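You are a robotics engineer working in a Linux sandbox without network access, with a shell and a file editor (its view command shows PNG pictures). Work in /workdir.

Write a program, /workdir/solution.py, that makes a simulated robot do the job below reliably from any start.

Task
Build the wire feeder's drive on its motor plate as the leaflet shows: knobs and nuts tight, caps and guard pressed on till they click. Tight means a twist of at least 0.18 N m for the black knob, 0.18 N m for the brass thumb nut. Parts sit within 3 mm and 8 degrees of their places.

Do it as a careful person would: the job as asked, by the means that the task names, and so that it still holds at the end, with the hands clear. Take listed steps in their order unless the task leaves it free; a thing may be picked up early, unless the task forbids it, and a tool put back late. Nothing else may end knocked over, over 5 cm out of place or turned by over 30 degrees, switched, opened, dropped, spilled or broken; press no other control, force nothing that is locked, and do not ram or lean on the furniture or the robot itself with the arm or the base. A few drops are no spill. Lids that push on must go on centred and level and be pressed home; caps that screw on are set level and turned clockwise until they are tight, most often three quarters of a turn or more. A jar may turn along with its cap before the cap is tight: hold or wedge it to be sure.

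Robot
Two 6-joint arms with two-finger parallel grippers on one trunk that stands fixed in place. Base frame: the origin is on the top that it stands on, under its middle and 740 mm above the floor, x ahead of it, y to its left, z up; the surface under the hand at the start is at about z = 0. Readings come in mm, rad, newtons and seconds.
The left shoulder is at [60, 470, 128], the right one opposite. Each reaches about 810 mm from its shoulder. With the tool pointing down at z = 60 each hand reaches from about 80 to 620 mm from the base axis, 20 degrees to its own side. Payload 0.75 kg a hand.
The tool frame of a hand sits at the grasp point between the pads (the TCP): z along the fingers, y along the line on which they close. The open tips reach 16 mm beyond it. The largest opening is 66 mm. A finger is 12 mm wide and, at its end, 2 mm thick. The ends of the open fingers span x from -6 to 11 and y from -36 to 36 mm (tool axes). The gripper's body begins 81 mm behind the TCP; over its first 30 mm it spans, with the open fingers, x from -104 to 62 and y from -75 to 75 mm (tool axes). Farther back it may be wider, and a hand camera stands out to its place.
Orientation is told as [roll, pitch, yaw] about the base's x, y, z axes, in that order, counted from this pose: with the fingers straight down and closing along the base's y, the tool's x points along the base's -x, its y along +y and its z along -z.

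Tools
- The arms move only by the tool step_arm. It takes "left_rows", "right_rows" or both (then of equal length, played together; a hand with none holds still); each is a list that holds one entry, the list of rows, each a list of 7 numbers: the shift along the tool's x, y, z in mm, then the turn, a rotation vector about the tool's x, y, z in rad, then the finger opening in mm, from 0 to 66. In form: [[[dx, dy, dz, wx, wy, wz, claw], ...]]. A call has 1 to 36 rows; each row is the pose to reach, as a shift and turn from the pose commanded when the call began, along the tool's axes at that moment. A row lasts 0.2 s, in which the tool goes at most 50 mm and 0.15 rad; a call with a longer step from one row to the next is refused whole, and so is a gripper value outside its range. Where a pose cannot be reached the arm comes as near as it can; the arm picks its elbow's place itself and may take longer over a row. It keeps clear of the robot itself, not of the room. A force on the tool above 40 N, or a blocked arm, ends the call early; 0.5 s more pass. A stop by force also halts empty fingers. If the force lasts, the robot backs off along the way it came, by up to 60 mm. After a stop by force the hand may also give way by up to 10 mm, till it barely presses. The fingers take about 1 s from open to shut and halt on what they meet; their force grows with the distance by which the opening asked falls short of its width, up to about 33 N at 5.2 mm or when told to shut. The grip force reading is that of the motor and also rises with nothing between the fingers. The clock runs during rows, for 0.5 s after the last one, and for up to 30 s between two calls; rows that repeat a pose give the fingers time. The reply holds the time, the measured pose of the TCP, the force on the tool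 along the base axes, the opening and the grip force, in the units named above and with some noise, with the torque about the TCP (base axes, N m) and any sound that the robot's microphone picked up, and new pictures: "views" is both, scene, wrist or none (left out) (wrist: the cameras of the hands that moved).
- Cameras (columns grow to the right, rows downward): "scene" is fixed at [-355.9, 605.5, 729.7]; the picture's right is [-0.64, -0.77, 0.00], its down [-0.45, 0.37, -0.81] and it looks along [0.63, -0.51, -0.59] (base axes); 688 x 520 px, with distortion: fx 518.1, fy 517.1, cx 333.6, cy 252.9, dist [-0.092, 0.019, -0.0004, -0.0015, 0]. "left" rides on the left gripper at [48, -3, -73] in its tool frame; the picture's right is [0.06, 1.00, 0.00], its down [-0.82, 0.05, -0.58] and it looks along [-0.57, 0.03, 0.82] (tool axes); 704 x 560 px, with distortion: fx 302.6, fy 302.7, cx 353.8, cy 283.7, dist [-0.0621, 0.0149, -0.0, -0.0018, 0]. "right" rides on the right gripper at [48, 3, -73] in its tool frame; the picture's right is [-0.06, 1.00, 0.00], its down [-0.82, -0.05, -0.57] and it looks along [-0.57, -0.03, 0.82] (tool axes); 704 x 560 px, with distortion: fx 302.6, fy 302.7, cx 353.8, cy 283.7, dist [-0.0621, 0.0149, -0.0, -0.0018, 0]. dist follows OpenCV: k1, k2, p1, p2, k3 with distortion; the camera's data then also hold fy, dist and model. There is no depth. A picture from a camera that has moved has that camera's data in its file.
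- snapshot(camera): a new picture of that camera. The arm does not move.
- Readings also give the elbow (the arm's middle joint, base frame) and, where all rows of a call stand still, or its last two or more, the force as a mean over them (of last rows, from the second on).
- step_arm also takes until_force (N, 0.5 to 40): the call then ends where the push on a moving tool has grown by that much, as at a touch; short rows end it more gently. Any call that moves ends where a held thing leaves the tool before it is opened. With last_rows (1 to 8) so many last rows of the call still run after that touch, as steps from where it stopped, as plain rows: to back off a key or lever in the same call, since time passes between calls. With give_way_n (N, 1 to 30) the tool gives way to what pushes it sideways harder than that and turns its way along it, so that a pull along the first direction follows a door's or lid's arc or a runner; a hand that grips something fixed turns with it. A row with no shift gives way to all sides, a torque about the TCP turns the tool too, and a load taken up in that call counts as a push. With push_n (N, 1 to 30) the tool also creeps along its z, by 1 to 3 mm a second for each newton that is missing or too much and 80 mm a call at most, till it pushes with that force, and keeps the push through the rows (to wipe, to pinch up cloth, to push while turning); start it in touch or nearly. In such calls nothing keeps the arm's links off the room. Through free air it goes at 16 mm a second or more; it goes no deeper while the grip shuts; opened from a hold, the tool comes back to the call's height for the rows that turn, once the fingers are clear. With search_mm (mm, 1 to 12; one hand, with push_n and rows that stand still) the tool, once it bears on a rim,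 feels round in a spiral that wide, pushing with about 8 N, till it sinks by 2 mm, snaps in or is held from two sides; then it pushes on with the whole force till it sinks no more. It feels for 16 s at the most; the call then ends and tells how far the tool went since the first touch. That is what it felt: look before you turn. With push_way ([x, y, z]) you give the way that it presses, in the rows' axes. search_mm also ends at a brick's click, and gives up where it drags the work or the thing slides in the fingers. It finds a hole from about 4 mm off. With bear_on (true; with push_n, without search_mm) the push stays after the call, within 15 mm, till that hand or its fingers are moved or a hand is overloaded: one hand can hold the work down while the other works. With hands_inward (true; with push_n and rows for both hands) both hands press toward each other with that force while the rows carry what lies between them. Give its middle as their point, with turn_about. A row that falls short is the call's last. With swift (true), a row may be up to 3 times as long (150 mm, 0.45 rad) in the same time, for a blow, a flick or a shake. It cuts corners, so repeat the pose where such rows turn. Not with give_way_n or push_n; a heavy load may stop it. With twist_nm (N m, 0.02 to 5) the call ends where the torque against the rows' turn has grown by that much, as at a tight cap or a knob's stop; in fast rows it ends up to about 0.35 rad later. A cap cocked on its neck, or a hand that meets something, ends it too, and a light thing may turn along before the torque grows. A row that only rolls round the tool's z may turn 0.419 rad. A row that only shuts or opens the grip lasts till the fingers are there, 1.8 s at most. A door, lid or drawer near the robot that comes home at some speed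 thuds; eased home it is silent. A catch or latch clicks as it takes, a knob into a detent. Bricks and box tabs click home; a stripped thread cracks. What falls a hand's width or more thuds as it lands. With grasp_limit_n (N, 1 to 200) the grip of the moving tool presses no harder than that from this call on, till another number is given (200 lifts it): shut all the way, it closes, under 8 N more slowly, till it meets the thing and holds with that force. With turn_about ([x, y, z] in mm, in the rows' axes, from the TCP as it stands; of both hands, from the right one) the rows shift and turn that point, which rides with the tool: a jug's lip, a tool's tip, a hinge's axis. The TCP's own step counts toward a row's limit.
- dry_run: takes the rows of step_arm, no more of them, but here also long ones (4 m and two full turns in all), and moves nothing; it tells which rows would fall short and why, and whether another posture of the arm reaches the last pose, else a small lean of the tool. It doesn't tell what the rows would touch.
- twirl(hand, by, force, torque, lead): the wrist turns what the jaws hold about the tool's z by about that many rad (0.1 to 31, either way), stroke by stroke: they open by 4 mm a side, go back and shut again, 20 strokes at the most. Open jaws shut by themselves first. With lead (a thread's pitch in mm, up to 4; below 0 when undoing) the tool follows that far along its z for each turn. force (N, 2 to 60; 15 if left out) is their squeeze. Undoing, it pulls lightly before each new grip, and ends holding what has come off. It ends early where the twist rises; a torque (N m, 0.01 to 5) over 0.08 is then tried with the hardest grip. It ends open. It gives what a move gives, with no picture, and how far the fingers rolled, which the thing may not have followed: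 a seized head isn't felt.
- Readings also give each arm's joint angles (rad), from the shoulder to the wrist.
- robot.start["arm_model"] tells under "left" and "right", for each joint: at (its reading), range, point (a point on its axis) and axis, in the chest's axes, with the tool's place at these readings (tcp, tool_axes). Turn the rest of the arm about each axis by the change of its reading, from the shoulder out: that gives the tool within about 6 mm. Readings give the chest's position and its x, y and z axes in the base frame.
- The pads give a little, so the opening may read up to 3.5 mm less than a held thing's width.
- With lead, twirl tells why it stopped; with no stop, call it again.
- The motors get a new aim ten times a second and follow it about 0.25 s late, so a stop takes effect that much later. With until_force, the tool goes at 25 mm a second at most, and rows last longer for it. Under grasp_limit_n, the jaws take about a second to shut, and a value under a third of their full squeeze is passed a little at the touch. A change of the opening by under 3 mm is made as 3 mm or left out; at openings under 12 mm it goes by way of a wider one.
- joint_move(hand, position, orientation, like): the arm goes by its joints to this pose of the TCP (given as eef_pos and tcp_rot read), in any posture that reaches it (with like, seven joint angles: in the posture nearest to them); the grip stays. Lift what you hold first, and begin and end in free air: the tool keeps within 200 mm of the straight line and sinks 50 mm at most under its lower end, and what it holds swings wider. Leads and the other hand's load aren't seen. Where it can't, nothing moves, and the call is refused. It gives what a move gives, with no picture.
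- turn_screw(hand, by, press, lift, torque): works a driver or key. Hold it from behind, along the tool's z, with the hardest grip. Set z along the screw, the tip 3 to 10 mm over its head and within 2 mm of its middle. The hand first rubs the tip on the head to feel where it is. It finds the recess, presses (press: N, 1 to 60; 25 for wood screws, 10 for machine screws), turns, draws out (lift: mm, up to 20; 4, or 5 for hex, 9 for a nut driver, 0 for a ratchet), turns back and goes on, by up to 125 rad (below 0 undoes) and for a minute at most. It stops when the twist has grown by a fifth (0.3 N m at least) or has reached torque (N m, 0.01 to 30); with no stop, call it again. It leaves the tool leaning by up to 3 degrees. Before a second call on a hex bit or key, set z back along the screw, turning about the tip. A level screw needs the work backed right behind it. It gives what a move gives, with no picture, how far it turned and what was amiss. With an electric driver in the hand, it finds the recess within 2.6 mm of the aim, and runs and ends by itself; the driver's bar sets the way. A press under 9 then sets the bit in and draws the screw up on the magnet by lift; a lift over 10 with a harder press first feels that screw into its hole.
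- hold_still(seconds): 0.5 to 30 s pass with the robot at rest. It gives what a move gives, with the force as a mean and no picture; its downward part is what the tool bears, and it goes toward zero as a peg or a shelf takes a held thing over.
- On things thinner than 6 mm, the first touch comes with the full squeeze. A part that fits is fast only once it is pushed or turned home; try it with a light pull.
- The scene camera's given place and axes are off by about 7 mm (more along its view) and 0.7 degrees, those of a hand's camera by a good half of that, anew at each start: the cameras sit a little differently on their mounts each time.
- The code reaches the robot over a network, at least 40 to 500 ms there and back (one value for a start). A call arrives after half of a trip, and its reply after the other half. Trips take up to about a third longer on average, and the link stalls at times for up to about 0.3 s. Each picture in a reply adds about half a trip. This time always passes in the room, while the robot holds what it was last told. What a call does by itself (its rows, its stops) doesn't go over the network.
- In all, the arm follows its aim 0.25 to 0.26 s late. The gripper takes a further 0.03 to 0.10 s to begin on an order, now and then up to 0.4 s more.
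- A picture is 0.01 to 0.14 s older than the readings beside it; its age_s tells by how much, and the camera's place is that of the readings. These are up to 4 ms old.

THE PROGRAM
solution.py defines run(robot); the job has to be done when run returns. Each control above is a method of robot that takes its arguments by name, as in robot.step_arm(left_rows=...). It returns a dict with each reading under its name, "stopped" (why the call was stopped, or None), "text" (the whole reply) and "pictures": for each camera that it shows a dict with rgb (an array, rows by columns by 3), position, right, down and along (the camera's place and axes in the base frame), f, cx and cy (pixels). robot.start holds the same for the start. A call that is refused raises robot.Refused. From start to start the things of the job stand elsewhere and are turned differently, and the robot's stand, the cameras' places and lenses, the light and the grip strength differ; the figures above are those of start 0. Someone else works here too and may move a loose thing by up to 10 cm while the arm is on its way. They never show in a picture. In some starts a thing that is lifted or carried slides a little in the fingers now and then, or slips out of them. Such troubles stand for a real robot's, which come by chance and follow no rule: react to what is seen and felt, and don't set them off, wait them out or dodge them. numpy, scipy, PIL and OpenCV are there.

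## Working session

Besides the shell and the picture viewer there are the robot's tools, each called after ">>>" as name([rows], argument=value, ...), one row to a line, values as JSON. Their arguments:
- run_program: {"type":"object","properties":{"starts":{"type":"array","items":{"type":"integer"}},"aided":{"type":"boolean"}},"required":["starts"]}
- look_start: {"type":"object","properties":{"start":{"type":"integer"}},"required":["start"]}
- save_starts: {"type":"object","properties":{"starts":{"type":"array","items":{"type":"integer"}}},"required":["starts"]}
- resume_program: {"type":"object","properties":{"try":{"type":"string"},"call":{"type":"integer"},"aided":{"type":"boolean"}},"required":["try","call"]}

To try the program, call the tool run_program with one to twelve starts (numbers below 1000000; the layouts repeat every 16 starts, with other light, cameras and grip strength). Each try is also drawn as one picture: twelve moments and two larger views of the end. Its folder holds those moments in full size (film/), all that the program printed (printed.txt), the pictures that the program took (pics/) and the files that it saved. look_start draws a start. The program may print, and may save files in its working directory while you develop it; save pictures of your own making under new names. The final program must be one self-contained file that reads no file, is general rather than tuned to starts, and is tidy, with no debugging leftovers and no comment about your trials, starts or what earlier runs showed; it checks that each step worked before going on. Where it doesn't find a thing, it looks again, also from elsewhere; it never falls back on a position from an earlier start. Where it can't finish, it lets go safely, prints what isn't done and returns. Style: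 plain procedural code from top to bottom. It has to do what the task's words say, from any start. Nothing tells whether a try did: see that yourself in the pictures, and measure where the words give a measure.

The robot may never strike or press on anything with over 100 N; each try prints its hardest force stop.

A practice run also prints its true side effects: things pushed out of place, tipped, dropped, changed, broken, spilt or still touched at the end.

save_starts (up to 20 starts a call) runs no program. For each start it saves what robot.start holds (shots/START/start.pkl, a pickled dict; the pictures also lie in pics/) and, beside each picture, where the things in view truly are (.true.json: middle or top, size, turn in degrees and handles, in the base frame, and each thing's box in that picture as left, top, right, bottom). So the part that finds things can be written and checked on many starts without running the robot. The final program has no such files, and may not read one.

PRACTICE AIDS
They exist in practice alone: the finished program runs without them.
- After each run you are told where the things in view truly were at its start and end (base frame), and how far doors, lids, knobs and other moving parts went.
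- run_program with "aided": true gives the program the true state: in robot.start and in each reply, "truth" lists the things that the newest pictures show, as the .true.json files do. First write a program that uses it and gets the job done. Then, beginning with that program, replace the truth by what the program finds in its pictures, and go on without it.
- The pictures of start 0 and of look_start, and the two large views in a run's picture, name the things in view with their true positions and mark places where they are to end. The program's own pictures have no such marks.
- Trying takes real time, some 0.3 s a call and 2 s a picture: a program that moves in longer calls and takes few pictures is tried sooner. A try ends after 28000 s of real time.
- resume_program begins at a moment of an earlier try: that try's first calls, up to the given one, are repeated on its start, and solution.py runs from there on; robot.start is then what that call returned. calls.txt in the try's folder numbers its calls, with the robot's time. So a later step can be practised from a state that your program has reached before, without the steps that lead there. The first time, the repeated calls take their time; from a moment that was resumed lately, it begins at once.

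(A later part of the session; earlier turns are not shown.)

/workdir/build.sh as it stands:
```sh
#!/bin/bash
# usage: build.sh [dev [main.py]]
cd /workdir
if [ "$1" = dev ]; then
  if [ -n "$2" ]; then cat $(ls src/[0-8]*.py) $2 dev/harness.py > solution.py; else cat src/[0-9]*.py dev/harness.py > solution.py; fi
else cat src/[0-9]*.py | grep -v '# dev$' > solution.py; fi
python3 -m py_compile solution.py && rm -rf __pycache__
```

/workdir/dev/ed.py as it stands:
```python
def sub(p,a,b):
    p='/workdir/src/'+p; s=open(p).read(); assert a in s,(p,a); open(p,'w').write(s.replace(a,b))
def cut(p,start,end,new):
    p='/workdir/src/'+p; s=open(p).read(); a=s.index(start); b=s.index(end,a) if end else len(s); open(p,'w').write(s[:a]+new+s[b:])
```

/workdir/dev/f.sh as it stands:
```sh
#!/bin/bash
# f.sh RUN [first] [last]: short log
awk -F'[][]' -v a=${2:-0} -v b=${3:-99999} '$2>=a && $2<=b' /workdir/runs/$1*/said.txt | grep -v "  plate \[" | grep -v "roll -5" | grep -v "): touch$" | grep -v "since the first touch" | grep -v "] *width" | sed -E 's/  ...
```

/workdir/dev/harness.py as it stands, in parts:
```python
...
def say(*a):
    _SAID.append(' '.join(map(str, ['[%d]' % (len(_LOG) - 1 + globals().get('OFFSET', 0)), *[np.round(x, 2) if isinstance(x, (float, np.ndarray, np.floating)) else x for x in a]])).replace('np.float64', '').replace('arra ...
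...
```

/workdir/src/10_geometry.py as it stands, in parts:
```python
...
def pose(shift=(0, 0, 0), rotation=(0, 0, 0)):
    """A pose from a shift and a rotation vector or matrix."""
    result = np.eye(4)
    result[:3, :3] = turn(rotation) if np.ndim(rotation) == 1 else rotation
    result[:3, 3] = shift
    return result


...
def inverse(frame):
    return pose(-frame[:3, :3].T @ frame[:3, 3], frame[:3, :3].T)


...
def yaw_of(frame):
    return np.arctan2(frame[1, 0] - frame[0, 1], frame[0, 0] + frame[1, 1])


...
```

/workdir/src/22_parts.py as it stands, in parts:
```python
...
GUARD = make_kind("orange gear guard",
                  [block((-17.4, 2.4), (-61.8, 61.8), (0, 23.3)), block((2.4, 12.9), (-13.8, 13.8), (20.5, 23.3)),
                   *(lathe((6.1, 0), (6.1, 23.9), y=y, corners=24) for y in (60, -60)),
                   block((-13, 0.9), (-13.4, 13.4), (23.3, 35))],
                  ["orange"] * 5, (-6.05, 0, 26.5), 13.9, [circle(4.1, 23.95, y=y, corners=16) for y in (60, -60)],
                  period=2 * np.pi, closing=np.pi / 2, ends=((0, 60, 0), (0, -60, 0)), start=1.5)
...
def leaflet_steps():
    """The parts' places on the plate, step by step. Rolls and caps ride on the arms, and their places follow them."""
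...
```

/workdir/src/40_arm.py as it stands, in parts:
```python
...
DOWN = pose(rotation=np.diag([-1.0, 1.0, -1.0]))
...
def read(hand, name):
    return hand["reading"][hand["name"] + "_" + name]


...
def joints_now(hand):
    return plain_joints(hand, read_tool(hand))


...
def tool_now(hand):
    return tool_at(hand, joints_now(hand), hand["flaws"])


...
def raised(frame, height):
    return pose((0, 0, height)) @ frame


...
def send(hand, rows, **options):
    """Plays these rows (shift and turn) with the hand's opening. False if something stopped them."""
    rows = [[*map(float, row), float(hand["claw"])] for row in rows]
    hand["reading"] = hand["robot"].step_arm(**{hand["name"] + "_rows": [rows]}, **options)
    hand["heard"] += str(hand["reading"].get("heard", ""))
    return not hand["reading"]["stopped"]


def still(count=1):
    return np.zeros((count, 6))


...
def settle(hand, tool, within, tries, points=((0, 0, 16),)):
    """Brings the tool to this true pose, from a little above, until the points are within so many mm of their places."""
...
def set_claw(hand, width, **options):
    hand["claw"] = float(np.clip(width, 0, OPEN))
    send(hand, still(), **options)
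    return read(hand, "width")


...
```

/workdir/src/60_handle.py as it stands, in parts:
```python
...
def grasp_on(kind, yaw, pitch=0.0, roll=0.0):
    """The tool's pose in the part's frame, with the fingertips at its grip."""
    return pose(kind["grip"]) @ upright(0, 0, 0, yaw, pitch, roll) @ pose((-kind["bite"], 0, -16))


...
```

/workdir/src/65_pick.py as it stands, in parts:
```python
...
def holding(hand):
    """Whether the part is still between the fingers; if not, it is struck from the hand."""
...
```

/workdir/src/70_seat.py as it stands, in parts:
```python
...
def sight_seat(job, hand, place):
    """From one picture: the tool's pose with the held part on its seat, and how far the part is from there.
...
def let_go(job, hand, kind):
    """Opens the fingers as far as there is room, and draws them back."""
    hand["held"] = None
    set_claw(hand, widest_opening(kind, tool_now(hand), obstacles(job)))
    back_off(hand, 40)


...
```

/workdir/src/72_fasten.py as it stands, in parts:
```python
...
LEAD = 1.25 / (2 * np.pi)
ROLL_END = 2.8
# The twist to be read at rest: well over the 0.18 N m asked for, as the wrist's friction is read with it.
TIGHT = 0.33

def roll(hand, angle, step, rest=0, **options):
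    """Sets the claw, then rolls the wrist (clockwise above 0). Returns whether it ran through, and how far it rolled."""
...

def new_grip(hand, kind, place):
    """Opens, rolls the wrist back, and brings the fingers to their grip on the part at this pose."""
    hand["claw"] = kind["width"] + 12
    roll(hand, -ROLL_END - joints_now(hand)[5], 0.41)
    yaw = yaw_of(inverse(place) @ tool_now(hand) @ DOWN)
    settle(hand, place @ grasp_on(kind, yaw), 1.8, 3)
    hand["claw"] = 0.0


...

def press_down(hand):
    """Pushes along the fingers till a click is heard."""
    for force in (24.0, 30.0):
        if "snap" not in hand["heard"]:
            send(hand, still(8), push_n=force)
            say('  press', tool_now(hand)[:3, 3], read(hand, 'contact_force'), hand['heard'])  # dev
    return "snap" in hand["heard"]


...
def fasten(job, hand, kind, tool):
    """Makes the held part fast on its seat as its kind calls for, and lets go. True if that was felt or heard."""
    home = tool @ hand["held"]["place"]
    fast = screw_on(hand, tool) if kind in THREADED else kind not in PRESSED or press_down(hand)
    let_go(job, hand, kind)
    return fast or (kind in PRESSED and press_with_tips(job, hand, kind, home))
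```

```bash
cd /workdir/dev && cat show.py; grep -E "roll 0\.|press|heard" ../runs/022*/said.txt | cut -c1-150; python3 show.py 022 551,555 0,0,704,400 1.4
```

```text
from core import *
LOG,N=load(sys.argv[1]); calls=list(map(int,sys.argv[2].split(',')))
box=list(map(int,sys.argv[3].split(','))) if len(sys.argv)>3 else (0,0,704,560); s=float(sys.argv[4]) if len(sys.argv)>4 else 1
ims=[up(pic(LOG,N,c)[box[1]:box[3],box[0]:box[2]],s) for c in calls]
mont(ims,max(1,min(len(ims),2100//ims[0].shape[1])),'/workdir/pics/t.png',calls)
[67] look_at right [ 444.4  -405.14    5.69] [('silver pressure roll', [439.0, -401.0], (0.81))]
[261]   roll 0.14 0.06 [254.33  30.42 105.5 ] 24.5 M0.290 [-0.7, 0.3, -2.2]
[262]   roll 0.07 0.07 [254.43  30.51 105.5 ] 24.5 M0.350 [-0.4, -1.4, 0.4]
[306]   roll 0.14 0.07 [256.63 -35.   103.59] 24.7 M0.150 [-1.3, -2.4, 3.3]
[307]   roll 0.07 0.06 [256.15 -34.5  103.59] 24.5 M0.260 [0.3, -1.5, 1.9]
[308]   roll 0.07 0.05 [255.76 -34.09 103.29] 24.5 M0.430 [1.0, 1.9, 1.8]
[314] pick green pressure arm left [293.62 276.71  15.73] [(([293.04, 276.52,  15.62]), (0.72))]
[328]   roll 0.01 0.02 [309.2   71.66  78.13] 20.5 M0.030 [3.6, -0.2, 4.1]
[331]   examine green pressure arm [-0.3, -0.2, -0.1, -0.2, -1.0, -1.1, (0.76)] [-0.4, -0.4, 0.6, 0.2, -0.4, -0.9, (0.75)]
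[331] mounted? green pressure arm True True
[334] pick green pressure arm right [ 146.89 -275.86   15.66] [(([ 147.56, -274.9 ,   15.02]), (0.78))]
[344]   roll 0.01 0.0 [306.59 -74.89  78.65] 20.9 M-0.020 [1.4, 0.6, 0.0]
[347]   examine green pressure arm [-0.0, 0.2, -0.0, -0.4, 0.4, 0.2, (0.71)] [-0.2, 0.1, 0.5, -0.4, 0.7, 0.2, (0.71)]
[347] mounted? green pressure arm True True
[380]   roll 0.14 0.1 [307.27  76.15  99.8 ] 23.9 M0.170 [-3.1, 4.4, 3.8]
[381]   roll 0.07 0.07 [307.56  76.26  99.79] 23.9 M0.120 [-3.6, 6.8, 3.5]
[382]   roll 0.07 0.05 [307.76  76.36  99.88] 23.9 M0.320 [-3.0, 6.7, 1.5]
[383]   roll 0.07 0.09 [308.67  77.05  99.57] 23.4 M0.140 [-3.0, 6.8, 2.7]
[384]   roll 0.07 0.07 [309.07  77.85  99.75] 23.0 M0.160 [-3.7, 6.2, 2.4]
[385]   roll 0.07 0.06 [309.47  78.35 100.05] 22.9 M0.190 [-5.2, 9.0, 1.4]
[386]   roll 0.07 0.08 [310.08  79.44  99.73] 22.5 M0.090 [-3.6, 8.4, 2.8]
[387]   roll 0.14 0.15 [311.79  79.84  99.92] 21.2 M-0.020 [-2.2, 7.6, 4.2]
[388]   roll 0.14 0.12 [313.39  80.63  99.8 ] 20.0 M0.140 [-2.2, 10.3, -1.2]
[399]   roll 0.14 0.11 [308.89  70.78  97.46] 24.8 M0.140 [1.4, -1.1, 0.5]
[400]   roll 0.07 0.07 [308.79  70.68  97.47] 24.5 M0.060 [-1.0, 1.6, -1.5]
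[401]   roll 0.14 0.11 [308.28  71.78  97.64] 24.3 M0.280 [-2.0, 2.1, -1.5]
[402]   roll 0.07 0.06 [308.18  72.27  97.55] 24.5 M0.450 [-1.1, 0.8, 4.6]
[436]   roll 0.14 0.11 [307.03 -78.84 102.6 ] 24.5 M0.110 [-3.7, -5.1, 3.9]
[437]   roll 0.14 0.13 [306.52 -79.12 102.72] 24.1 M0.170 [-3.2, -6.6, 5.3]
[438]   roll 0.07 0.06 [306.01 -79.43 102.73] 23.9 M0.170 [-3.5, -7.7, 3.2]
[439]   roll 0.07 0.07 [305.51 -79.72 102.52] 23.9 M0.280 [-5.3, -8.1, 4.6]
[440]   roll 0.07 0.07 [305.1  -79.82 102.53] 23.9 M0.250 [-5.0, -7.2, 5.7]
[441]   roll 0.07 0.07 [304.51 -79.83 102.72] 23.8 M0.320 [-4.0, -7.3, 5.7]
[442]   roll 0.07 0.07 [304.2  -79.93 102.62] 23.9 M0.320 [-5.1, -7.3, 4.0]
[443]   roll 0.07 0.1 [303.1  -80.1  102.56] 23.2 M0.090 [-8.5, -11.7, 5.4]
[444]   roll 0.14 0.14 [301.09 -80.29 102.49] 21.8 M0.120 [-8.8, -12.6, 6.0]
[445]   roll 0.07 0.06 [300.39 -80.28 102.62] 21.2 M0.190 [-8.9, -12.6, 8.3]
[446]   roll 0.07 0.1 [296.74 -81.63 102.21] 13.5 M0.030 [-14.1, -18.7, 6.5]
[457]   roll 0.14 0.09 [308.52 -75.57  98.92] 24.8 M0.270 [-0.3, -1.9, -1.7]
[458]   roll 0.07 0.08 [308.52 -75.57  98.92] 25.0 M0.220 [1.0, 1.5, 1.6]
[459]   roll 0.07 0.07 [308.62 -75.67  98.92] 24.8 M0.150 [0.6, 2.1, 2.1]
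[460]   roll 0.07 0.08 [308.72 -75.77  98.92] 24.7 M0.100 [0.9, -0.4, -0.1]
[461]   roll 0.14 0.12 [308.01 -75.97  98.93] 24.3 M0.250 [-0.8, -3.1, 0.1]
[462]   roll 0.07 0.06 [307.11 -76.06  99.14] 24.5 M0.330 [-0.9, -2.6, -1.2]
[468] pick silver pressure roll left [385.1  361.1    5.32] [(([385.49, 363.19,   5.12]), (0.68))]
[481]   examine silver pressure roll [0.5, -0.1, 0.0, 0.2, -0.4, -0.0, (0.81)] [0.7, -0.1, 0.5, 0.2, -0.6, -0.0, (0.81)]
[481] mounted? silver pressure roll True True
[484] pick silver pressure roll right [ 439.17 -401.39    6.02] [(([ 439.11, -401.41,    6.19]), (0.7))]
[498]   examine silver pressure roll [0.4, -0.3, 0.7, 0.2, -0.4, -0.0, (0.82)] [0.5, -0.5, 1.2, -0.1, -0.7, 0.0, (0.83)]
[498] mounted? silver pressure roll True True
[515] TEXT ['heard: snap']
[515]   press [294.15  29.4   91.28] [-5.4, 10.3, 21.7] snap
[532] TEXT ['heard: snap']
[532]   press [295.43 -33.41  89.33] [-5.6, -11.1, 21.1] snap
[552] TEXT ['heard: snap']
[552]   press [225.23   0.83  91.93] [0.0, 1.5, 25.3] snap
```

View /workdir/pics/t.png

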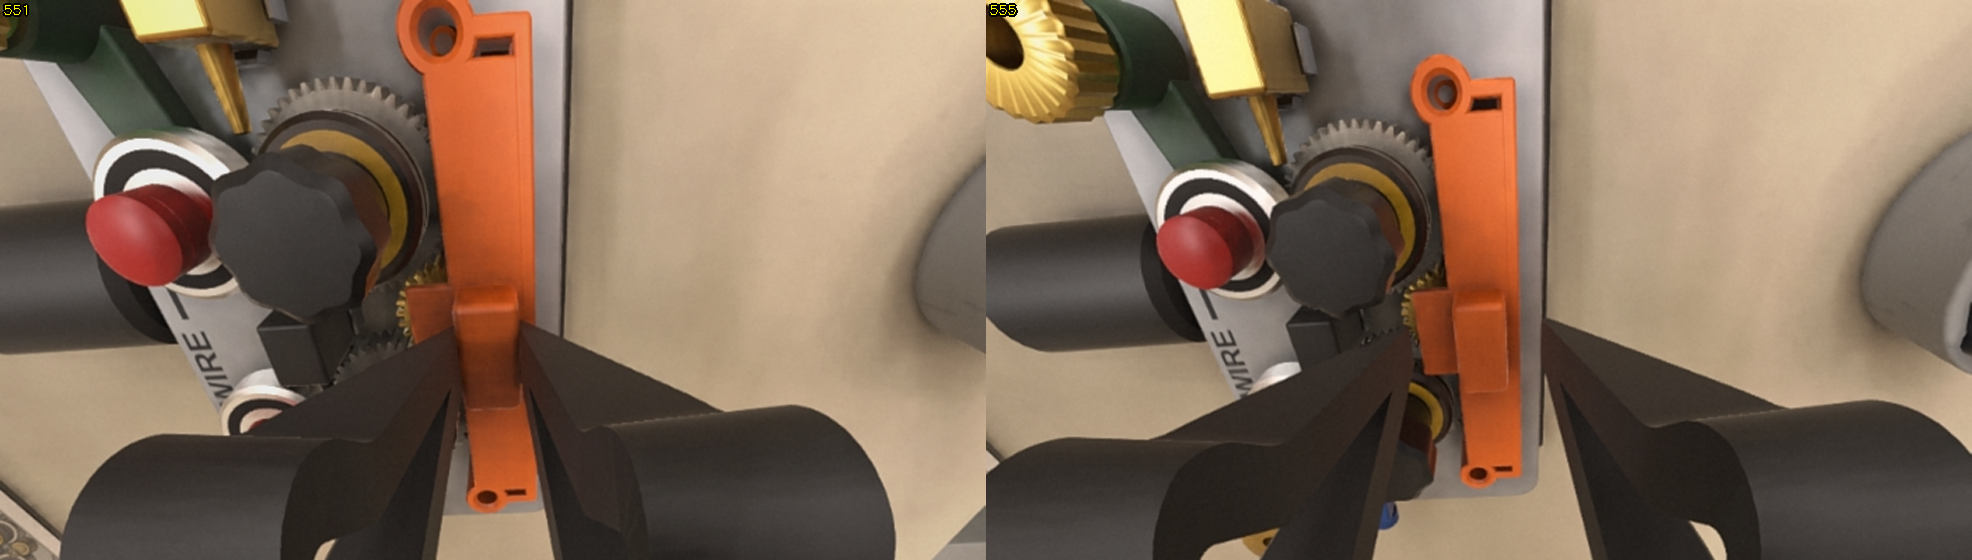

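```bash
cd /workdir && for r in 021 022; do echo $r; grep -E "roll (5\.|2\.)" runs/$r*/said.txt | grep -oE "M-?[0-9.]+" | tr '\n' ' '; echo; grep -E "roll -" runs/$r*/said.txt | grep -oE "M-?[0-9.]+" | tr '\n' ' '; echo; done; W=150 dev/f.sh 022 419 435; ls runs/022_start4 runs/022_start4/film; grep -c . runs/022_start4/calls.txt; sed -n '1p;30p;45p;61p;67p;87p;104p;228p;265p;311p' runs/022_start4/calls.txt | cut -c1-100
```

```text
021


022
M0.040 M0.010 M0.030 M0.030 M0.000 M0.050 M0.000 M-0.330 M0.010 M0.040 M0.050 M0.040 M0.010 M0.010 M-0.030 M-0.340 M0.040 M0.020 M-0.010 M0.030 M0.020 M0.020 M0.040 M-0.140 M-0.080 M0.040 M0.020 M-0.010 M0.030 M-0.010 M0.010 M0.070 M-0.060 M-0.060 
M0.010 M0.000 M0.010 M-0.010 M0.010 M0.000 M-0.030 M-0.010 M-0.010 M-0.040 M-0.030 M0.000 M0.010 M-0.030 M0.030 M0.030 M-0.010 M0.010 M-0.010 M-0.020 M0.030 M0.020 M0.010 M0.010 M0.010 M-0.040 M0.010 M-0.020 
[419] roll 2.7 2.7 [307.3 -78.3 105.2] 24.7 M0.00 [-5.6, -9.2, 6.6]
[423] roll 5.5 5.5 [307.7 -75.1 105.7] 25.2 M0.00 [1.5, 2.4, 1.6]
[425] roll 5.5 5.5 [307.7 -75.7 104.0] 24.7 M-0.00 [2.1, 1.6, 0.1]
[427] roll 5.5 5.5 [307.7 -76.2 103.6] 25.0 M0.00 [-0.1, 0.2, 0.1]
[429] roll 5.5 5.5 [308.0 -75.2 103.3] 24.7 M-0.00 [1.7, 2.9, 0.0]
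[431] roll 5.5 5.5 [307.5 -76.9 102.5] 25.0 M0.00 [0.0, -0.2, 1.2]
[433] roll 5.5 5.5 [307.3 -76.9 102.6] 25.4 M0.00 [0.1, -1.5, 0.0]
[435] STOP right hand: the torque grew by the amount asked
[435] roll 5.5 2.4 [307.3 -78.8 102.6 ] 25.0 M-0.00 [-2.2, -4.6, 3.7]
runs/022_start4:
calls.txt
film
film.png
log.pkl
pics
printed.txt
said.txt
solution.py

runs/022_start4/film:
00_0s.png
01_40s.png
02_97s.png
03_142s.png
04_227s.png
05_370s.png
06_521s.png
07_814s.png
08_960s.png
09_1130s.png
10_1396s.png
11_1570s.png
556
1 2.6 s step_arm
30 91.3 s step_arm
45 140.8 s step_arm
61 177.7 s step_arm
67 218.2 s step_arm
87 263.4 s step_arm
104 305.4 s step_arm
228 638.6 s step_arm
265 767.0 s step_arm
311 899.4 s step_arm
```

```bash
cd /workdir/dev && python3 - <<'E'
from ed import *
cut('72_fasten.py','def new_grip(','def press_down(','''def new_grip(hand, kind, place, wrist, within):
    """Opens, rolls the wrist to this angle, and brings the fingers to their grip on the part at this pose."""
    hand["claw"] = kind["width"] + 12
    roll(hand, wrist - joints_now(hand)[5], 0.41)
    yaw = yaw_of(inverse(place) @ tool_now(hand) @ DOWN)
    settle(hand, place @ grasp_on(kind, yaw), within, 4)
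    hand["claw"] = 0.0


def tighten(hand):
    """Turns on in small steps with the hardest grip, as long as that holds. True once the twist stays above TIGHT."""
    width, twist = set_claw(hand, 0, grasp_limit_n=200), 0.0
    for _ in range(12):
        if twist >= TIGHT or read(hand, "width") < width - 1.2 or not holding(hand):
            break
        step = 0.14 if twist < 0.12 else 0.07
        roll(hand, step, step, rest=2)
        twist = read(hand, "moment")[2]
    return twist >= TIGHT


def screw_on(hand, tool):
    """Turns the held part, which stands on its thread, till it is tight; tool is the pose with the part home."""
    kind, home = hand["held"]["kind"], tool @ hand["held"]["place"]
    left = tool_now(hand)[2, 3] - tool[2, 3]
    start = dict(push_n=4.0)
    for _ in range(14):
        free, turned = roll(hand, ROLL_END - joints_now(hand)[5], 0.41, twist_nm=0.12, grasp_limit_n=15, **start)
        start = {}
        left -= LEAD * turned
        if holding(hand) and (not free or left < -2):
            new_grip(hand, kind, raised(home, max(left, 0) - 1), min(joints_now(hand)[5], 1.0), 1.0)
            if tighten(hand):
                return True
        if not holding(hand):
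            return False
        new_grip(hand, kind, raised(home, max(left, 0)), -ROLL_END, 1.8)
    return False


''')
sub('72_fasten.py','TIGHT = 0.33','TIGHT = 0.3')
sub('72_fasten.py','''    let_go(job, hand, kind)
    return fast or''','''    if kind is GUARD:  # dev
        send(hand, still(12), push_n=30.0); say('  more', tool_now(hand)[:3, 3], read(hand, 'contact_force'), hand['heard'])  # dev
        send(hand, [[0, 0, -k, 0, 0, 0] for k in range(1, 16)], until_force=6.0); say('  pull', tool_now(hand)[:3, 3], read(hand, 'contact_force'), hand['heard'])  # dev
        say(sight_seat(job, hand, seat_of_guard))  # dev
        send(hand, still(12), push_n=30.0); say('  more', tool_now(hand)[:3, 3], read(hand, 'contact_force'), hand['heard'])  # dev
    let_go(job, hand, kind)
    return fast or'''.replace('seat_of_guard','leaflet_steps()[-1][0]["place"]'))
E
cd .. && ./build.sh dev
```

```text
(no output)
```

>>> run_program(starts=[3,9], aided=true)

```text
start 3: the program ran to its end; ended at 1080 s after 361 calls; force stops 0; side effects: none; picture: runs/023_start3/film.png
truly, at the start (base frame, mm): brass pinion middle [410.0, 355.0, 10.0], turned 70.0 degrees; blue inlet guide middle [117.0, 197.0, 14.0], turned 52.0 degrees; black middle guide middle [435.0, -315.0, 14.0], turned 75.0 degrees; brass outlet guide middle [235.0, -358.0, 14.0], turned -37.0 degrees; white gear middle [258.0, 246.0, 11.0], turned 159.0 degrees; yellow drive roll middle [407.0, -9.0, 6.0], turned -130.0 degrees; green pressure arm middle [398.0, -100.0, 16.0], turned -114.0 degrees; silver pressure roll middle [309.0, 67.0, 6.0], turned -155.0 degrees; white gear middle [377.0, -345.0, 11.0], turned -91.0 degrees; yellow drive roll middle [361.0, -443.0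, 6.0], turned -33.0 degrees; green pressure arm middle [228.0, -430.0, 16.0], turned -135.0 degrees; silver pressure roll middle [81.0, -149.0, 6.0], turned -151.0 degrees; black knob middle [426.0, 164.0, 14.0], turned -61.0 degrees; red cap middle [108.0, 249.0, 7.0], turned -145.0 degrees; brass thumb nut middle [324.0, 1.0, 9.0], turned -116.0 degrees; black knob middle [225.0, -229.0, 14.0], turned -125.0 degrees
truly, at the end (base frame, mm): brass pinion middle [187.0, -50.0, 60.0], turned -9.0 degrees; blue inlet guide middle [225.0, 21.0, 64.0], turned -90.0 degrees; black middle guide middle [225.0, -50.0, 64.0], turned -90.0 degrees; brass outlet guide middle [225.0, -121.0, 64.0], turned 90.0 degrees; white gear middle [207.0, -18.0, 61.0], turned 124.0 degrees; yellow drive roll middle [207.0, -18.0, 66.0], turned -101.0 degrees; green pressure arm middle [251.0, 2.0, 66.0], turned -108.0 degrees; silver pressure roll middle [309.0, 67.0, 6.0], turned -155.0 degrees; white gear middle [206.0, -82.0, 61.0], turned -41.0 degrees; yellow drive roll middle [207.0, -82.0, 66.0], turned 47.0 degrees; green pressure arm middle [259.0, -317.0, 12.0], turned 58.0 degrees; silver pressure roll middle [81.0, -149.0, 6.0], turned -151.0 degrees; black knob middle [206.0, -18.0, 86.0], turned -132.0 degrees; red cap middle [108.0, 249.0, 7.0], turned -145.0 degrees; brass thumb nut middle [324.0, 1.0, 9.0], turned -116.0 degrees; black knob middle [206.0, -82.0, 86.0], turned -131.0 degrees
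Not done: green pressure arm, brass thumb nut, brass thumb nut, silver pressure roll, silver pressure roll, red cap, red cap, orange gear guard
cpu 112 | [132]   slid? [-0.1, -0.0, 2.9, 0.1, 0.3, 0.4] 0.75 SLID; [303]   slid? [0.4, -0.0, -1.3, 1.0, 1.4, -8.5] 0.67 SLID; [314] LOST green pressure arm [ 286.69 -241.84  145.75]; [314] search green pressure arm [ 286.69 -241.84    0.  ]

start 9: the program ran to its end; ended at 1678 s after 645 calls; force stops 0; side effects: none; picture: runs/023_start9/film.png
truly, at the start (base frame, mm): brass pinion middle [206.0, 281.0, 10.0], turned 69.0 degrees; blue inlet guide middle [40.0, 75.0, 14.0], turned 177.0 degrees; black middle guide middle [331.0, -520.0, 14.0], turned 6.0 degrees; brass outlet guide middle [203.0, -309.0, 14.0], turned 119.0 degrees; white gear middle [389.0, 346.0, 11.0], turned 99.0 degrees; yellow drive roll middle [365.0, 9.0, 6.0], turned 56.0 degrees; green pressure arm middle [347.0, 90.0, 16.0], turned -61.0 degrees; silver pressure roll middle [436.0, -49.0, 6.0], turned 31.0 degrees; white gear middle [135.0, -144.0, 11.0], turned 72.0 degrees; yellow drive roll middle [214.0, -453.0, 6.0], turned -154.0 degrees; green pressure arm middle [465.0, -137.0, 16.0], turned 35.0 degrees; silver pressure roll middle [319.0, -379.0, 6.0], turned -63.0 degrees; black knob middle [510.0, 194.0, 14.0], turned -180.0 degrees; red cap middle [198.0, 125.0, 7.0], turned 112.0 degrees; brass thumb nut middle [237.0, 210.0, 9.0], turned -115.0 degrees; black knob middle [405.0, -206.0, 14.0], turned -12.0 degrees
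truly, at the end (base frame, mm): brass pinion middle [238.0, -100.0, 60.0], turned 58.0 degrees; blue inlet guide middle [275.0, -29.0, 64.0], turned -90.0 degrees; black middle guide middle [275.0, -100.0, 64.0], turned 90.0 degrees; brass outlet guide middle [275.0, -171.0, 64.0], turned 89.0 degrees; white gear middle [257.0, -132.0, 61.0], turned 3.0 degrees; yellow drive roll middle [257.0, -68.0, 66.0], turned 155.0 degrees; green pressure arm middle [302.0, -48.0, 66.0], turned -109.0 degrees; silver pressure roll middle [295.0, -68.0, 66.0], turned -179.0 degrees; white gear middle [257.0, -68.0, 61.0], turned 61.0 degrees; yellow drive roll middle [257.0, -132.0, 66.0], turned -37.0 degrees; green pressure arm middle [302.0, -152.0, 66.0], turned 109.0 degrees; silver pressure roll middle [295.0, -132.0, 66.0], turned 77.0 degrees; black knob middle [256.0, -132.0, 86.0], turned 111.0 degrees; red cap middle [294.0, -69.0, 80.0], turned 34.0 degrees; brass thumb nut middle [309.0, -26.0, 83.0], turned -135.0 degrees; black knob middle [256.0, -68.0, 86.0], turned -15.0 degrees
The drive is built.
cpu 162 | [252] mounted? yellow drive roll True False; [252] search yellow drive roll [ 256.47 -130.1     0.  ]; [390] search green pressure arm [ 466.09 -134.88    0.  ]; [394] search green pressure arm [ 465.66 -135.65    0.  ]; [520] search silver pressure roll None
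```

```bash
cd /workdir && W=170 dev/f.sh 023_start3 60 | grep -v "roll 5.5" | grep -v "out of reach" | grep -E "SLID|LOST|search|look_at|TEXT|mounted|roll 0|shift|put_down|^\[(12[89]|13[0-9]|29[0-9]|3[01][0-9])\]" | head -120
```

```text
[63] look_at left [305.1 71.6 5.6] ['silver pressure roll', [305.0, 69.0], 0.6]
[66] look_at right [394.3 -99.2 14.9] ['green pressure arm', [393.0, -96.0], 0.9]
[68] look_at right [230.4 -355.7 13.6] ['brass outlet guide', [232.0, -355.0], 0.9]
[88] mounted? white gear True True
[105] mounted? white gear True True
[121] mounted? brass pinion True True
[132] held [0.5, 0.1, 1.0, -0.0, 1.4, 0.6] 0.5 0.6
[132] slid? [-0.1, -0.0, 2.9, 0.1, 0.3, 0.4] 0.7 SLID
[132] offset [1.2 2.5 15.7 0.0 -0.8 -0.5]
[133] lined [-0.3 0.3 17.2]
[134] down [-0.0 0.5 -0.1] [-1.2, -1.4, 4.3]
[135] held [0.0, 0.0, -0.1, -0.1, 0.0, -0.3] 0.6 0.6
[135] offset [-0.8 -0.1 -0.2 -0.0 0.4 -0.0]
[138] examine black middle guide [0.2, 0.4, 0.5, 0.5, 0.6, -0.4, 0.6] [-0.0, 0.3, 1.3, -0.4, 0.3, -2.2, 0.6]
[138] mounted? black middle guide True True
[138] direct left 0.6 0.4
[153] mounted? blue inlet guide True True
[174] mounted? brass outlet guide True True
[191] mounted? yellow drive roll True True
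[209] mounted? yellow drive roll True True
[245] roll 0.0 -0.0 [201.7 -15.2 108.8] 37.0 M0.00 [0.1, -0.1, 0.2]
[249] roll 0.1 0.1 [202.5 -17.8 104.1] 24.4 M0.20 [0.3, -3.7, 4.5]
[250] roll 0.0 0.0 [202.3 -17.7 104.1] 24.3 M0.30 [-0.5, -0.5, 1.0]
[253] mounted? black knob True True
[282] roll 0.0 -0.0 [201.8 -79.5 107.6] 36.9 M0.00 [0.2, 0.7, 1.0]
[286] roll 0.1 0.1 [200.9 -78.6 104.4] 24.3 M0.30 [-0.1, -0.8, 2.3]
[289] mounted? black knob True True
[291] pick green pressure arm right [393.1 -96.4 16.3] [[393.2, -96.5, 16.7], 0.6]
[294] at grip [-0.5 -0.7 1.0] 0.7
[298] held [-0.2, -0.1, 0.4, 0.1, -2.9, -3.3] 0.7 0.7
[298] offset [0.8 3.2 44.7 1.7 2.8 3.5]
[300] lined [0.3 0.2 42.8]
[301] down [-0.1 0.3 30.9] [-1.0, -2.7, -1.9]
[302] felt [-0.4 -0.8 -0.0] [7.5, 13.3, 4.3]
[303] held [0.3, 0.1, -1.1, 0.1, 0.8, -0.2] 0.3 0.7
[303] slid? [0.4, -0.0, -1.3, 1.0, 1.4, -8.5] 0.6 SLID
[303] offset [0.3 -0.8 0.7 -0.2 0.2 1.5]
[304] roll 0.0 0.0 [254.6 26.2 78.4] 20.6 M0.00 [5.4, 9.3, 2.7]
[307] examine green pressure arm [0.4, -0.4, 0.7, -0.1, -0.4, 1.0, 0.7] [0.4, -0.5, 1.0, 0.0, -0.0, 1.0, 0.7]
[307] mounted? green pressure arm True True
[307] direct right 0.4 0.4
[309] pick green pressure arm right [225.6 -426.1 15.5] [[225.8, -425.7, 15.8], 0.8]
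[312] at grip [-0.1 0.5 -0.7] 0.7
[314] STOP right hand: the held thing left the tool
[314] LOST green pressure arm [286.6 -241.8 145.7]
[314] search green pressure arm [286.6 -241.8 0. ]
[316] look_at right [286.6 -241.8 0. ] ['brass thumb nut', [312.0, -267.0], 0.7]
[318] look_at right [286.6 -241.8 0. ] ['brass thumb nut', [311.0, -266.0], 0.9]
[320] look_at right [286.6 -241.8 0. ] ['brass thumb nut', [311.0, -267.0], 0.9]
```

```bash
cd /workdir && W=170 dev/f.sh 023_start9 60 | grep -v "roll 5.5" | grep -v "out of reach" | grep -E "SLID|LOST|search|look_at|TEXT|mounted|roll 0|shift|put_down|^\[(24[0-9]|25[0-9]|26[0-9]|38[5-9]|39[0-9]|6[2-4][0-9])\]" | head -170
```

```text
[63] look_at left [41.1 75.5 13.1] ['blue inlet guide', [39.0, 76.0], 0.6]
[82] mounted? white gear True True
[82] shift left
[91] put_down left [140. 20. 0. 0. 0. -1.0]
[112] mounted? white gear True True
[112] shift left
[121] put_down left [140. 0. 0. 0. 0. -0.5]
[143] mounted? brass pinion True True
[159] mounted? black middle guide True True
[159] shift left
[168] put_down left [121.0 60.6 0. -0. -0. -2.6]
[188] mounted? blue inlet guide True True
[203] mounted? brass outlet guide True True
[222] mounted? yellow drive roll True True
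[222] shift right
[231] put_down right [140. -100. 0. 0. 0. 2.0]
[240] at grip [0.4 1.5 -1.8 ] 0.7
[244] held [-0.1, -0.0, 0.1, 0.0, -0.1, -0.0] 0.6 0.7
[244] slid? [-0.0, -0.1, 0.0, 0.3, 0.2, -0.0] 0.6 
[244] offset [0.0 0.2 33.3 -0.0 0.4 -0.0]
[244] lined [-0.1 -0.0 33.3 ]
[245] down [-0.8 -0.3 6.4] [0.0, -0.2, -1.2]
[246] felt [-2. -0.2 -1.3] [12.5, 7.4, 7.7]
[247] held [0.0, -0.0, -0.8, -0.2, 0.8, -0.0] 0.6 0.7
[247] slid? [0.1, 0.0, -0.9, -0.6, 0.9, -0.0] 0.6 
[247] offset [0.5 1.1 -0.4 -1.4 0.9 -1.3]
[250] examine yellow drive roll [0.5, -0.6, -1.7, 0.4, 0.8, -0.0, 0.3] [0.3, -0.1, 5.5, 0.6, 0.1, 0.0, 0.3]
[252] examine yellow drive roll [0.3, 0.2, -1.2, -0.6, 0.2, -0.0, 0.3] [0.3, -0.1, 0.4, -0.3, 0.3, -0.0, 0.2]
[252] mounted? yellow drive roll True False
[252] search yellow drive roll [256.4 -130.1 0. ]
[254] examine yellow drive roll [0.6, 0.2, 2.3, -1.1, 0.1, 0.0, 0.3] [-0.9, -0.7, 3.5, 0.6, -0.2, 0.0, 0.4]
[254] direct right 0.6 0.2
[258] at grip [-0.8 0.8 0.3 ] 0.4
[262] held [0.1, 0.1, 1.0, 0.1, -2.0, 0.0] 0.4 0.4
[262] offset [-0.8 1.1 32.9 1.7 -0.4 0.3]
[265] lined [-0.1 -0.4 31.0]
[266] down [-1.3 -0.1 2.8] [-0.6, -0.7, -2.2]
[267] STOP right hand: it sank and bears again, or is held from two sides
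[267] felt [-0.2 0.6 -3.1] [0.4, 0.5, 2.9]
[268] held [0.5, -0.0, -2.0, -0.0, -0.1, -0.0] 0.6 0.4
[268] offset [0.3 0.1 -0.9 0.8 0.3 -0.0]
[271] mounted? yellow drive roll True True
[306] roll 0.0 -0.0 [257.1 -68.0 103.9] 37.0 M0.00 [0.0, 0.6, 0.0]
[310] roll 0.1 0.1 [256.1 -66.4 104.8] 24.4 M0.20 [-1.1, -3.2, 3.6]
[311] roll 0.0 0.0 [256.2 -66.4 104.7] 24.4 M0.30 [-2.2, -2.2, 5.1]
[314] mounted? black knob True True
[314] shift left
[323] put_down left [140. 0. 0. 0. 0. -0.5]
[362] roll 0.0 -0.0 [259.1 -133.0 106.0] 37.8 M-0.00 [0.6, 0.8, 0.1]
[366] roll 0.1 0.1 [256.7 -132. 104.4 ] 24.4 M0.20 [-1.2, -1.8, 9.3]
[367] roll 0.0 0.0 [256.8 -132.1 104.3 ] 24.4 M0.30 [-1.0, -3.9, 9.0]
[370] mounted? black knob True True
[387] examine green pressure arm [0.5, 0.1, 0.5, 0.5, 1.0, 0.5, 0.7] [0.5, 0.1, 0.7, 0.4, 1.0, 0.5, 0.7]
[387] mounted? green pressure arm True True
[387] direct right 0.7 0.4
[390] pick green pressure arm right [466.0 -134.8 13.7] []
[390] search green pressure arm [466.0 -134.8 0. ]
[392] look_at right [466.0 -134.8 0. ] ['green pressure arm', [466.0, -136.0], 0.7]
[392] direct right 0.7 0.4
[394] pick green pressure arm right [465.6 -135.6 16.1] []
[394] search green pressure arm [465.6 -135.6 0. ]
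[396] look_at right [465.6 -135.6 0. ] ['green pressure arm', [464.0, -134.0], 0.9]
[396] direct right 0.7 0.4
[398] pick green pressure arm right [464.3 -134.3 14.7] [[465.2, -136.4, 16.5], 0.4]
[412] mounted? green pressure arm True True
[434] roll 0.1 0.1 [308.8 -25.3 104.2] 25.0 M0.00 [-1.3, 0.6, 6.4]
[435] roll 0.1 0.1 [308.8 -25.3 104.1] 25.0 M-0.00 [-0.8, 1.3, 6.8]
[436] roll 0.1 0.1 [308.7 -25.2 104.1] 25.0 M0.00 [-4.6, 7.1, 1.5]
[437] roll 0.1 0.1 [308.7 -25.2 104.1] 25.0 M0.00 [-4.0, 7.8, 1.8]
[438] roll 0.1 0.1 [308.7 -25.1 104.1] 25.0 M0.00 [-3.3, 7.5, 2.0]
[439] roll 0.1 0.1 [308.7 -25.1 104.0] 25.0 M0.00 [-4.0, 8.0, 2.0]
[440] roll 0.1 0.1 [308.7 -25.0 104.0] 25.0 M0.00 [-3.9, 6.7, 2.7]
[441] roll 0.1 0.1 [308.7 -24.9 104.0] 25.0 M0.00 [-3.8, 6.6, 3.4]
[442] roll 0.1 0.1 [308.7 -24.9 103.9] 25.0 M0.00 [-2.6, 7.3, 2.0]
[443] roll 0.1 0.1 [308.7 -24.8 103.9] 25.0 M0.00 [-3.1, 7.2, 2.0]
[444] roll 0.1 0.1 [308.8 -24.8 103.9] 25.0 M0.00 [-3.8, 6.7, 2.5]
[445] roll 0.1 0.1 [308.8 -24.8 103.8] 25.0 M-0.00 [-2.9, 6.0, 0.2]
[469] roll 0.0 -0.0 [305.7 -25.3 96.5 ] 37.2 M0.00 [0.0, 1.1, 0.5]
[473] roll 0.1 0.1 [310.6 -25.1 96.0] 24.6 M0.30 [-2.6, 4.9, 0.1]
[476] mounted? brass thumb nut True True
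[507] roll 0.0 -0.0 [308.3 -174.3 100.0] 37.8 M-0.00 [-0.9, -0.2, -0.5]
[511] roll 0.1 0.1 [308.5 -173.1 98.8] 24.6 M0.00 [-1.3, -2.2, 4.7]
[512] roll 0.1 0.1 [308.6 -173.2 98.8] 24.6 M0.00 [-0.5, -1.1, 1.8]
[513] roll 0.1 0.1 [308.6 -173.3 98.7] 24.4 M0.10 [-2.3, -3.0, 5.3]
[514] roll 0.1 0.1 [308.7 -173.2 98.7] 24.4 M0.20 [-0.8, -0.5, 4.4]
[515] roll 0.0 0.0 [308.7 -173.4 98.7] 24.4 M0.30 [-1.8, -3.1, 3.2]
[518] mounted? brass thumb nut True True
[520] look_at right [317.6 -378.4 6.1 ] ['silver pressure roll', [318.0, -378.0], 0.7]
[520] search silver pressure roll None
[525] look_at left [443.6 -49.8 5.6] ['silver pressure roll', [436.0, -48.0], 0.6]
[543] mounted? silver pressure roll True True
[559] mounted? silver pressure roll True True
[559] shift left
[568] put_down left [120. -20. 0. 0. 0. -0.5]
[589] TEXT ['heard: snap']
[592] mounted? red cap True True
[592] shift right
[600] put_down right [140. -100. 0. 0. 0. 0.]
[617] TEXT ['heard: snap']
[620] examine red cap [0.3, 0.1, -0.1, 0.1, -0.0, -0.0, 0.7] [0.1, -0.0, 1.1, 0.2, -0.1, 0.0, 0.6]
[620] mounted? red cap True True
[620] direct right 0.5 0.4
[622] pick orange gear guard right [446.7 -306.2 15.1] [[445.9, -307.2, 17.4], 0.6]
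[625] at grip [0.1 -3.4 -1.3] 0.7
[628] at grip [0.7 0.1 -0.1] 0.6
[633] held [-0.1, 0.0, -0.5, -0.3, 0.7, -0.1] 0.6 0.6
[633] offset [0.9 -0.6 28.0 -0.6 -0.2 -0.3]
[634] lined [0.2 0.0 27.4]
[635] down [0.3 1.0 1.3] [0.0, -1.1, 4.0]
[636] held [0.1, -0.1, 0.2, -0.2, 0.9, 0.2] 0.6 0.6
[636] offset [0.3 0.7 1.0 -0.2 0.1 -0.2 ]
[637] TEXT ['heard: snap']
[637] press [226.0 -95.7 92.2] [-4.7, -9.1, 21.8] snap
[638] more [226.1 -95.7 92.1] [-7.1, -14.1, 30.8] snap
[639] pull [225.9 -95.6 92.1] [-1.9, -4.7, 3.9] snap
[640] held [0.4, -0.0, -0.1, -0.2, 0.4, 0.0] 0.6 0.6
[640] offset [0.1 0.2 -0.2 -0.1 0.3 -0.1]
[640] [[-0. , -1. , 0. , 225.6],
[641] more [226.0 -95.4 91. ] [-7.1, -15.6, 32.9] snap
[644] examine orange gear guard [0.3, 0.3, -0.1, -0.5, 0.2, -0.2, 0.7] [0.4, 0.1, 0.1, -0.6, 0.0, -0.2, 0.6]
[644] mounted? orange gear guard True True
```

```bash
cd /workdir/dev && sed -i '/if kind is GUARD:  # dev/,+4d' ../src/72_fasten.py && tail -8 ../src/72_fasten.py && python3 show.py 023_start9 250,252,254,390,394,398 0,0,704,460 0.95
```

```text
def fasten(job, hand, kind, tool):
    """Makes the held part fast on its seat as its kind calls for, and lets go. True if that was felt or heard."""
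    home = tool @ hand["held"]["place"]
    fast = screw_on(hand, tool) if kind in THREADED else kind not in PRESSED or press_down(hand)
    let_go(job, hand, kind)
    return fast or (kind in PRESSED and press_with_tips(job, hand, kind, home))
```

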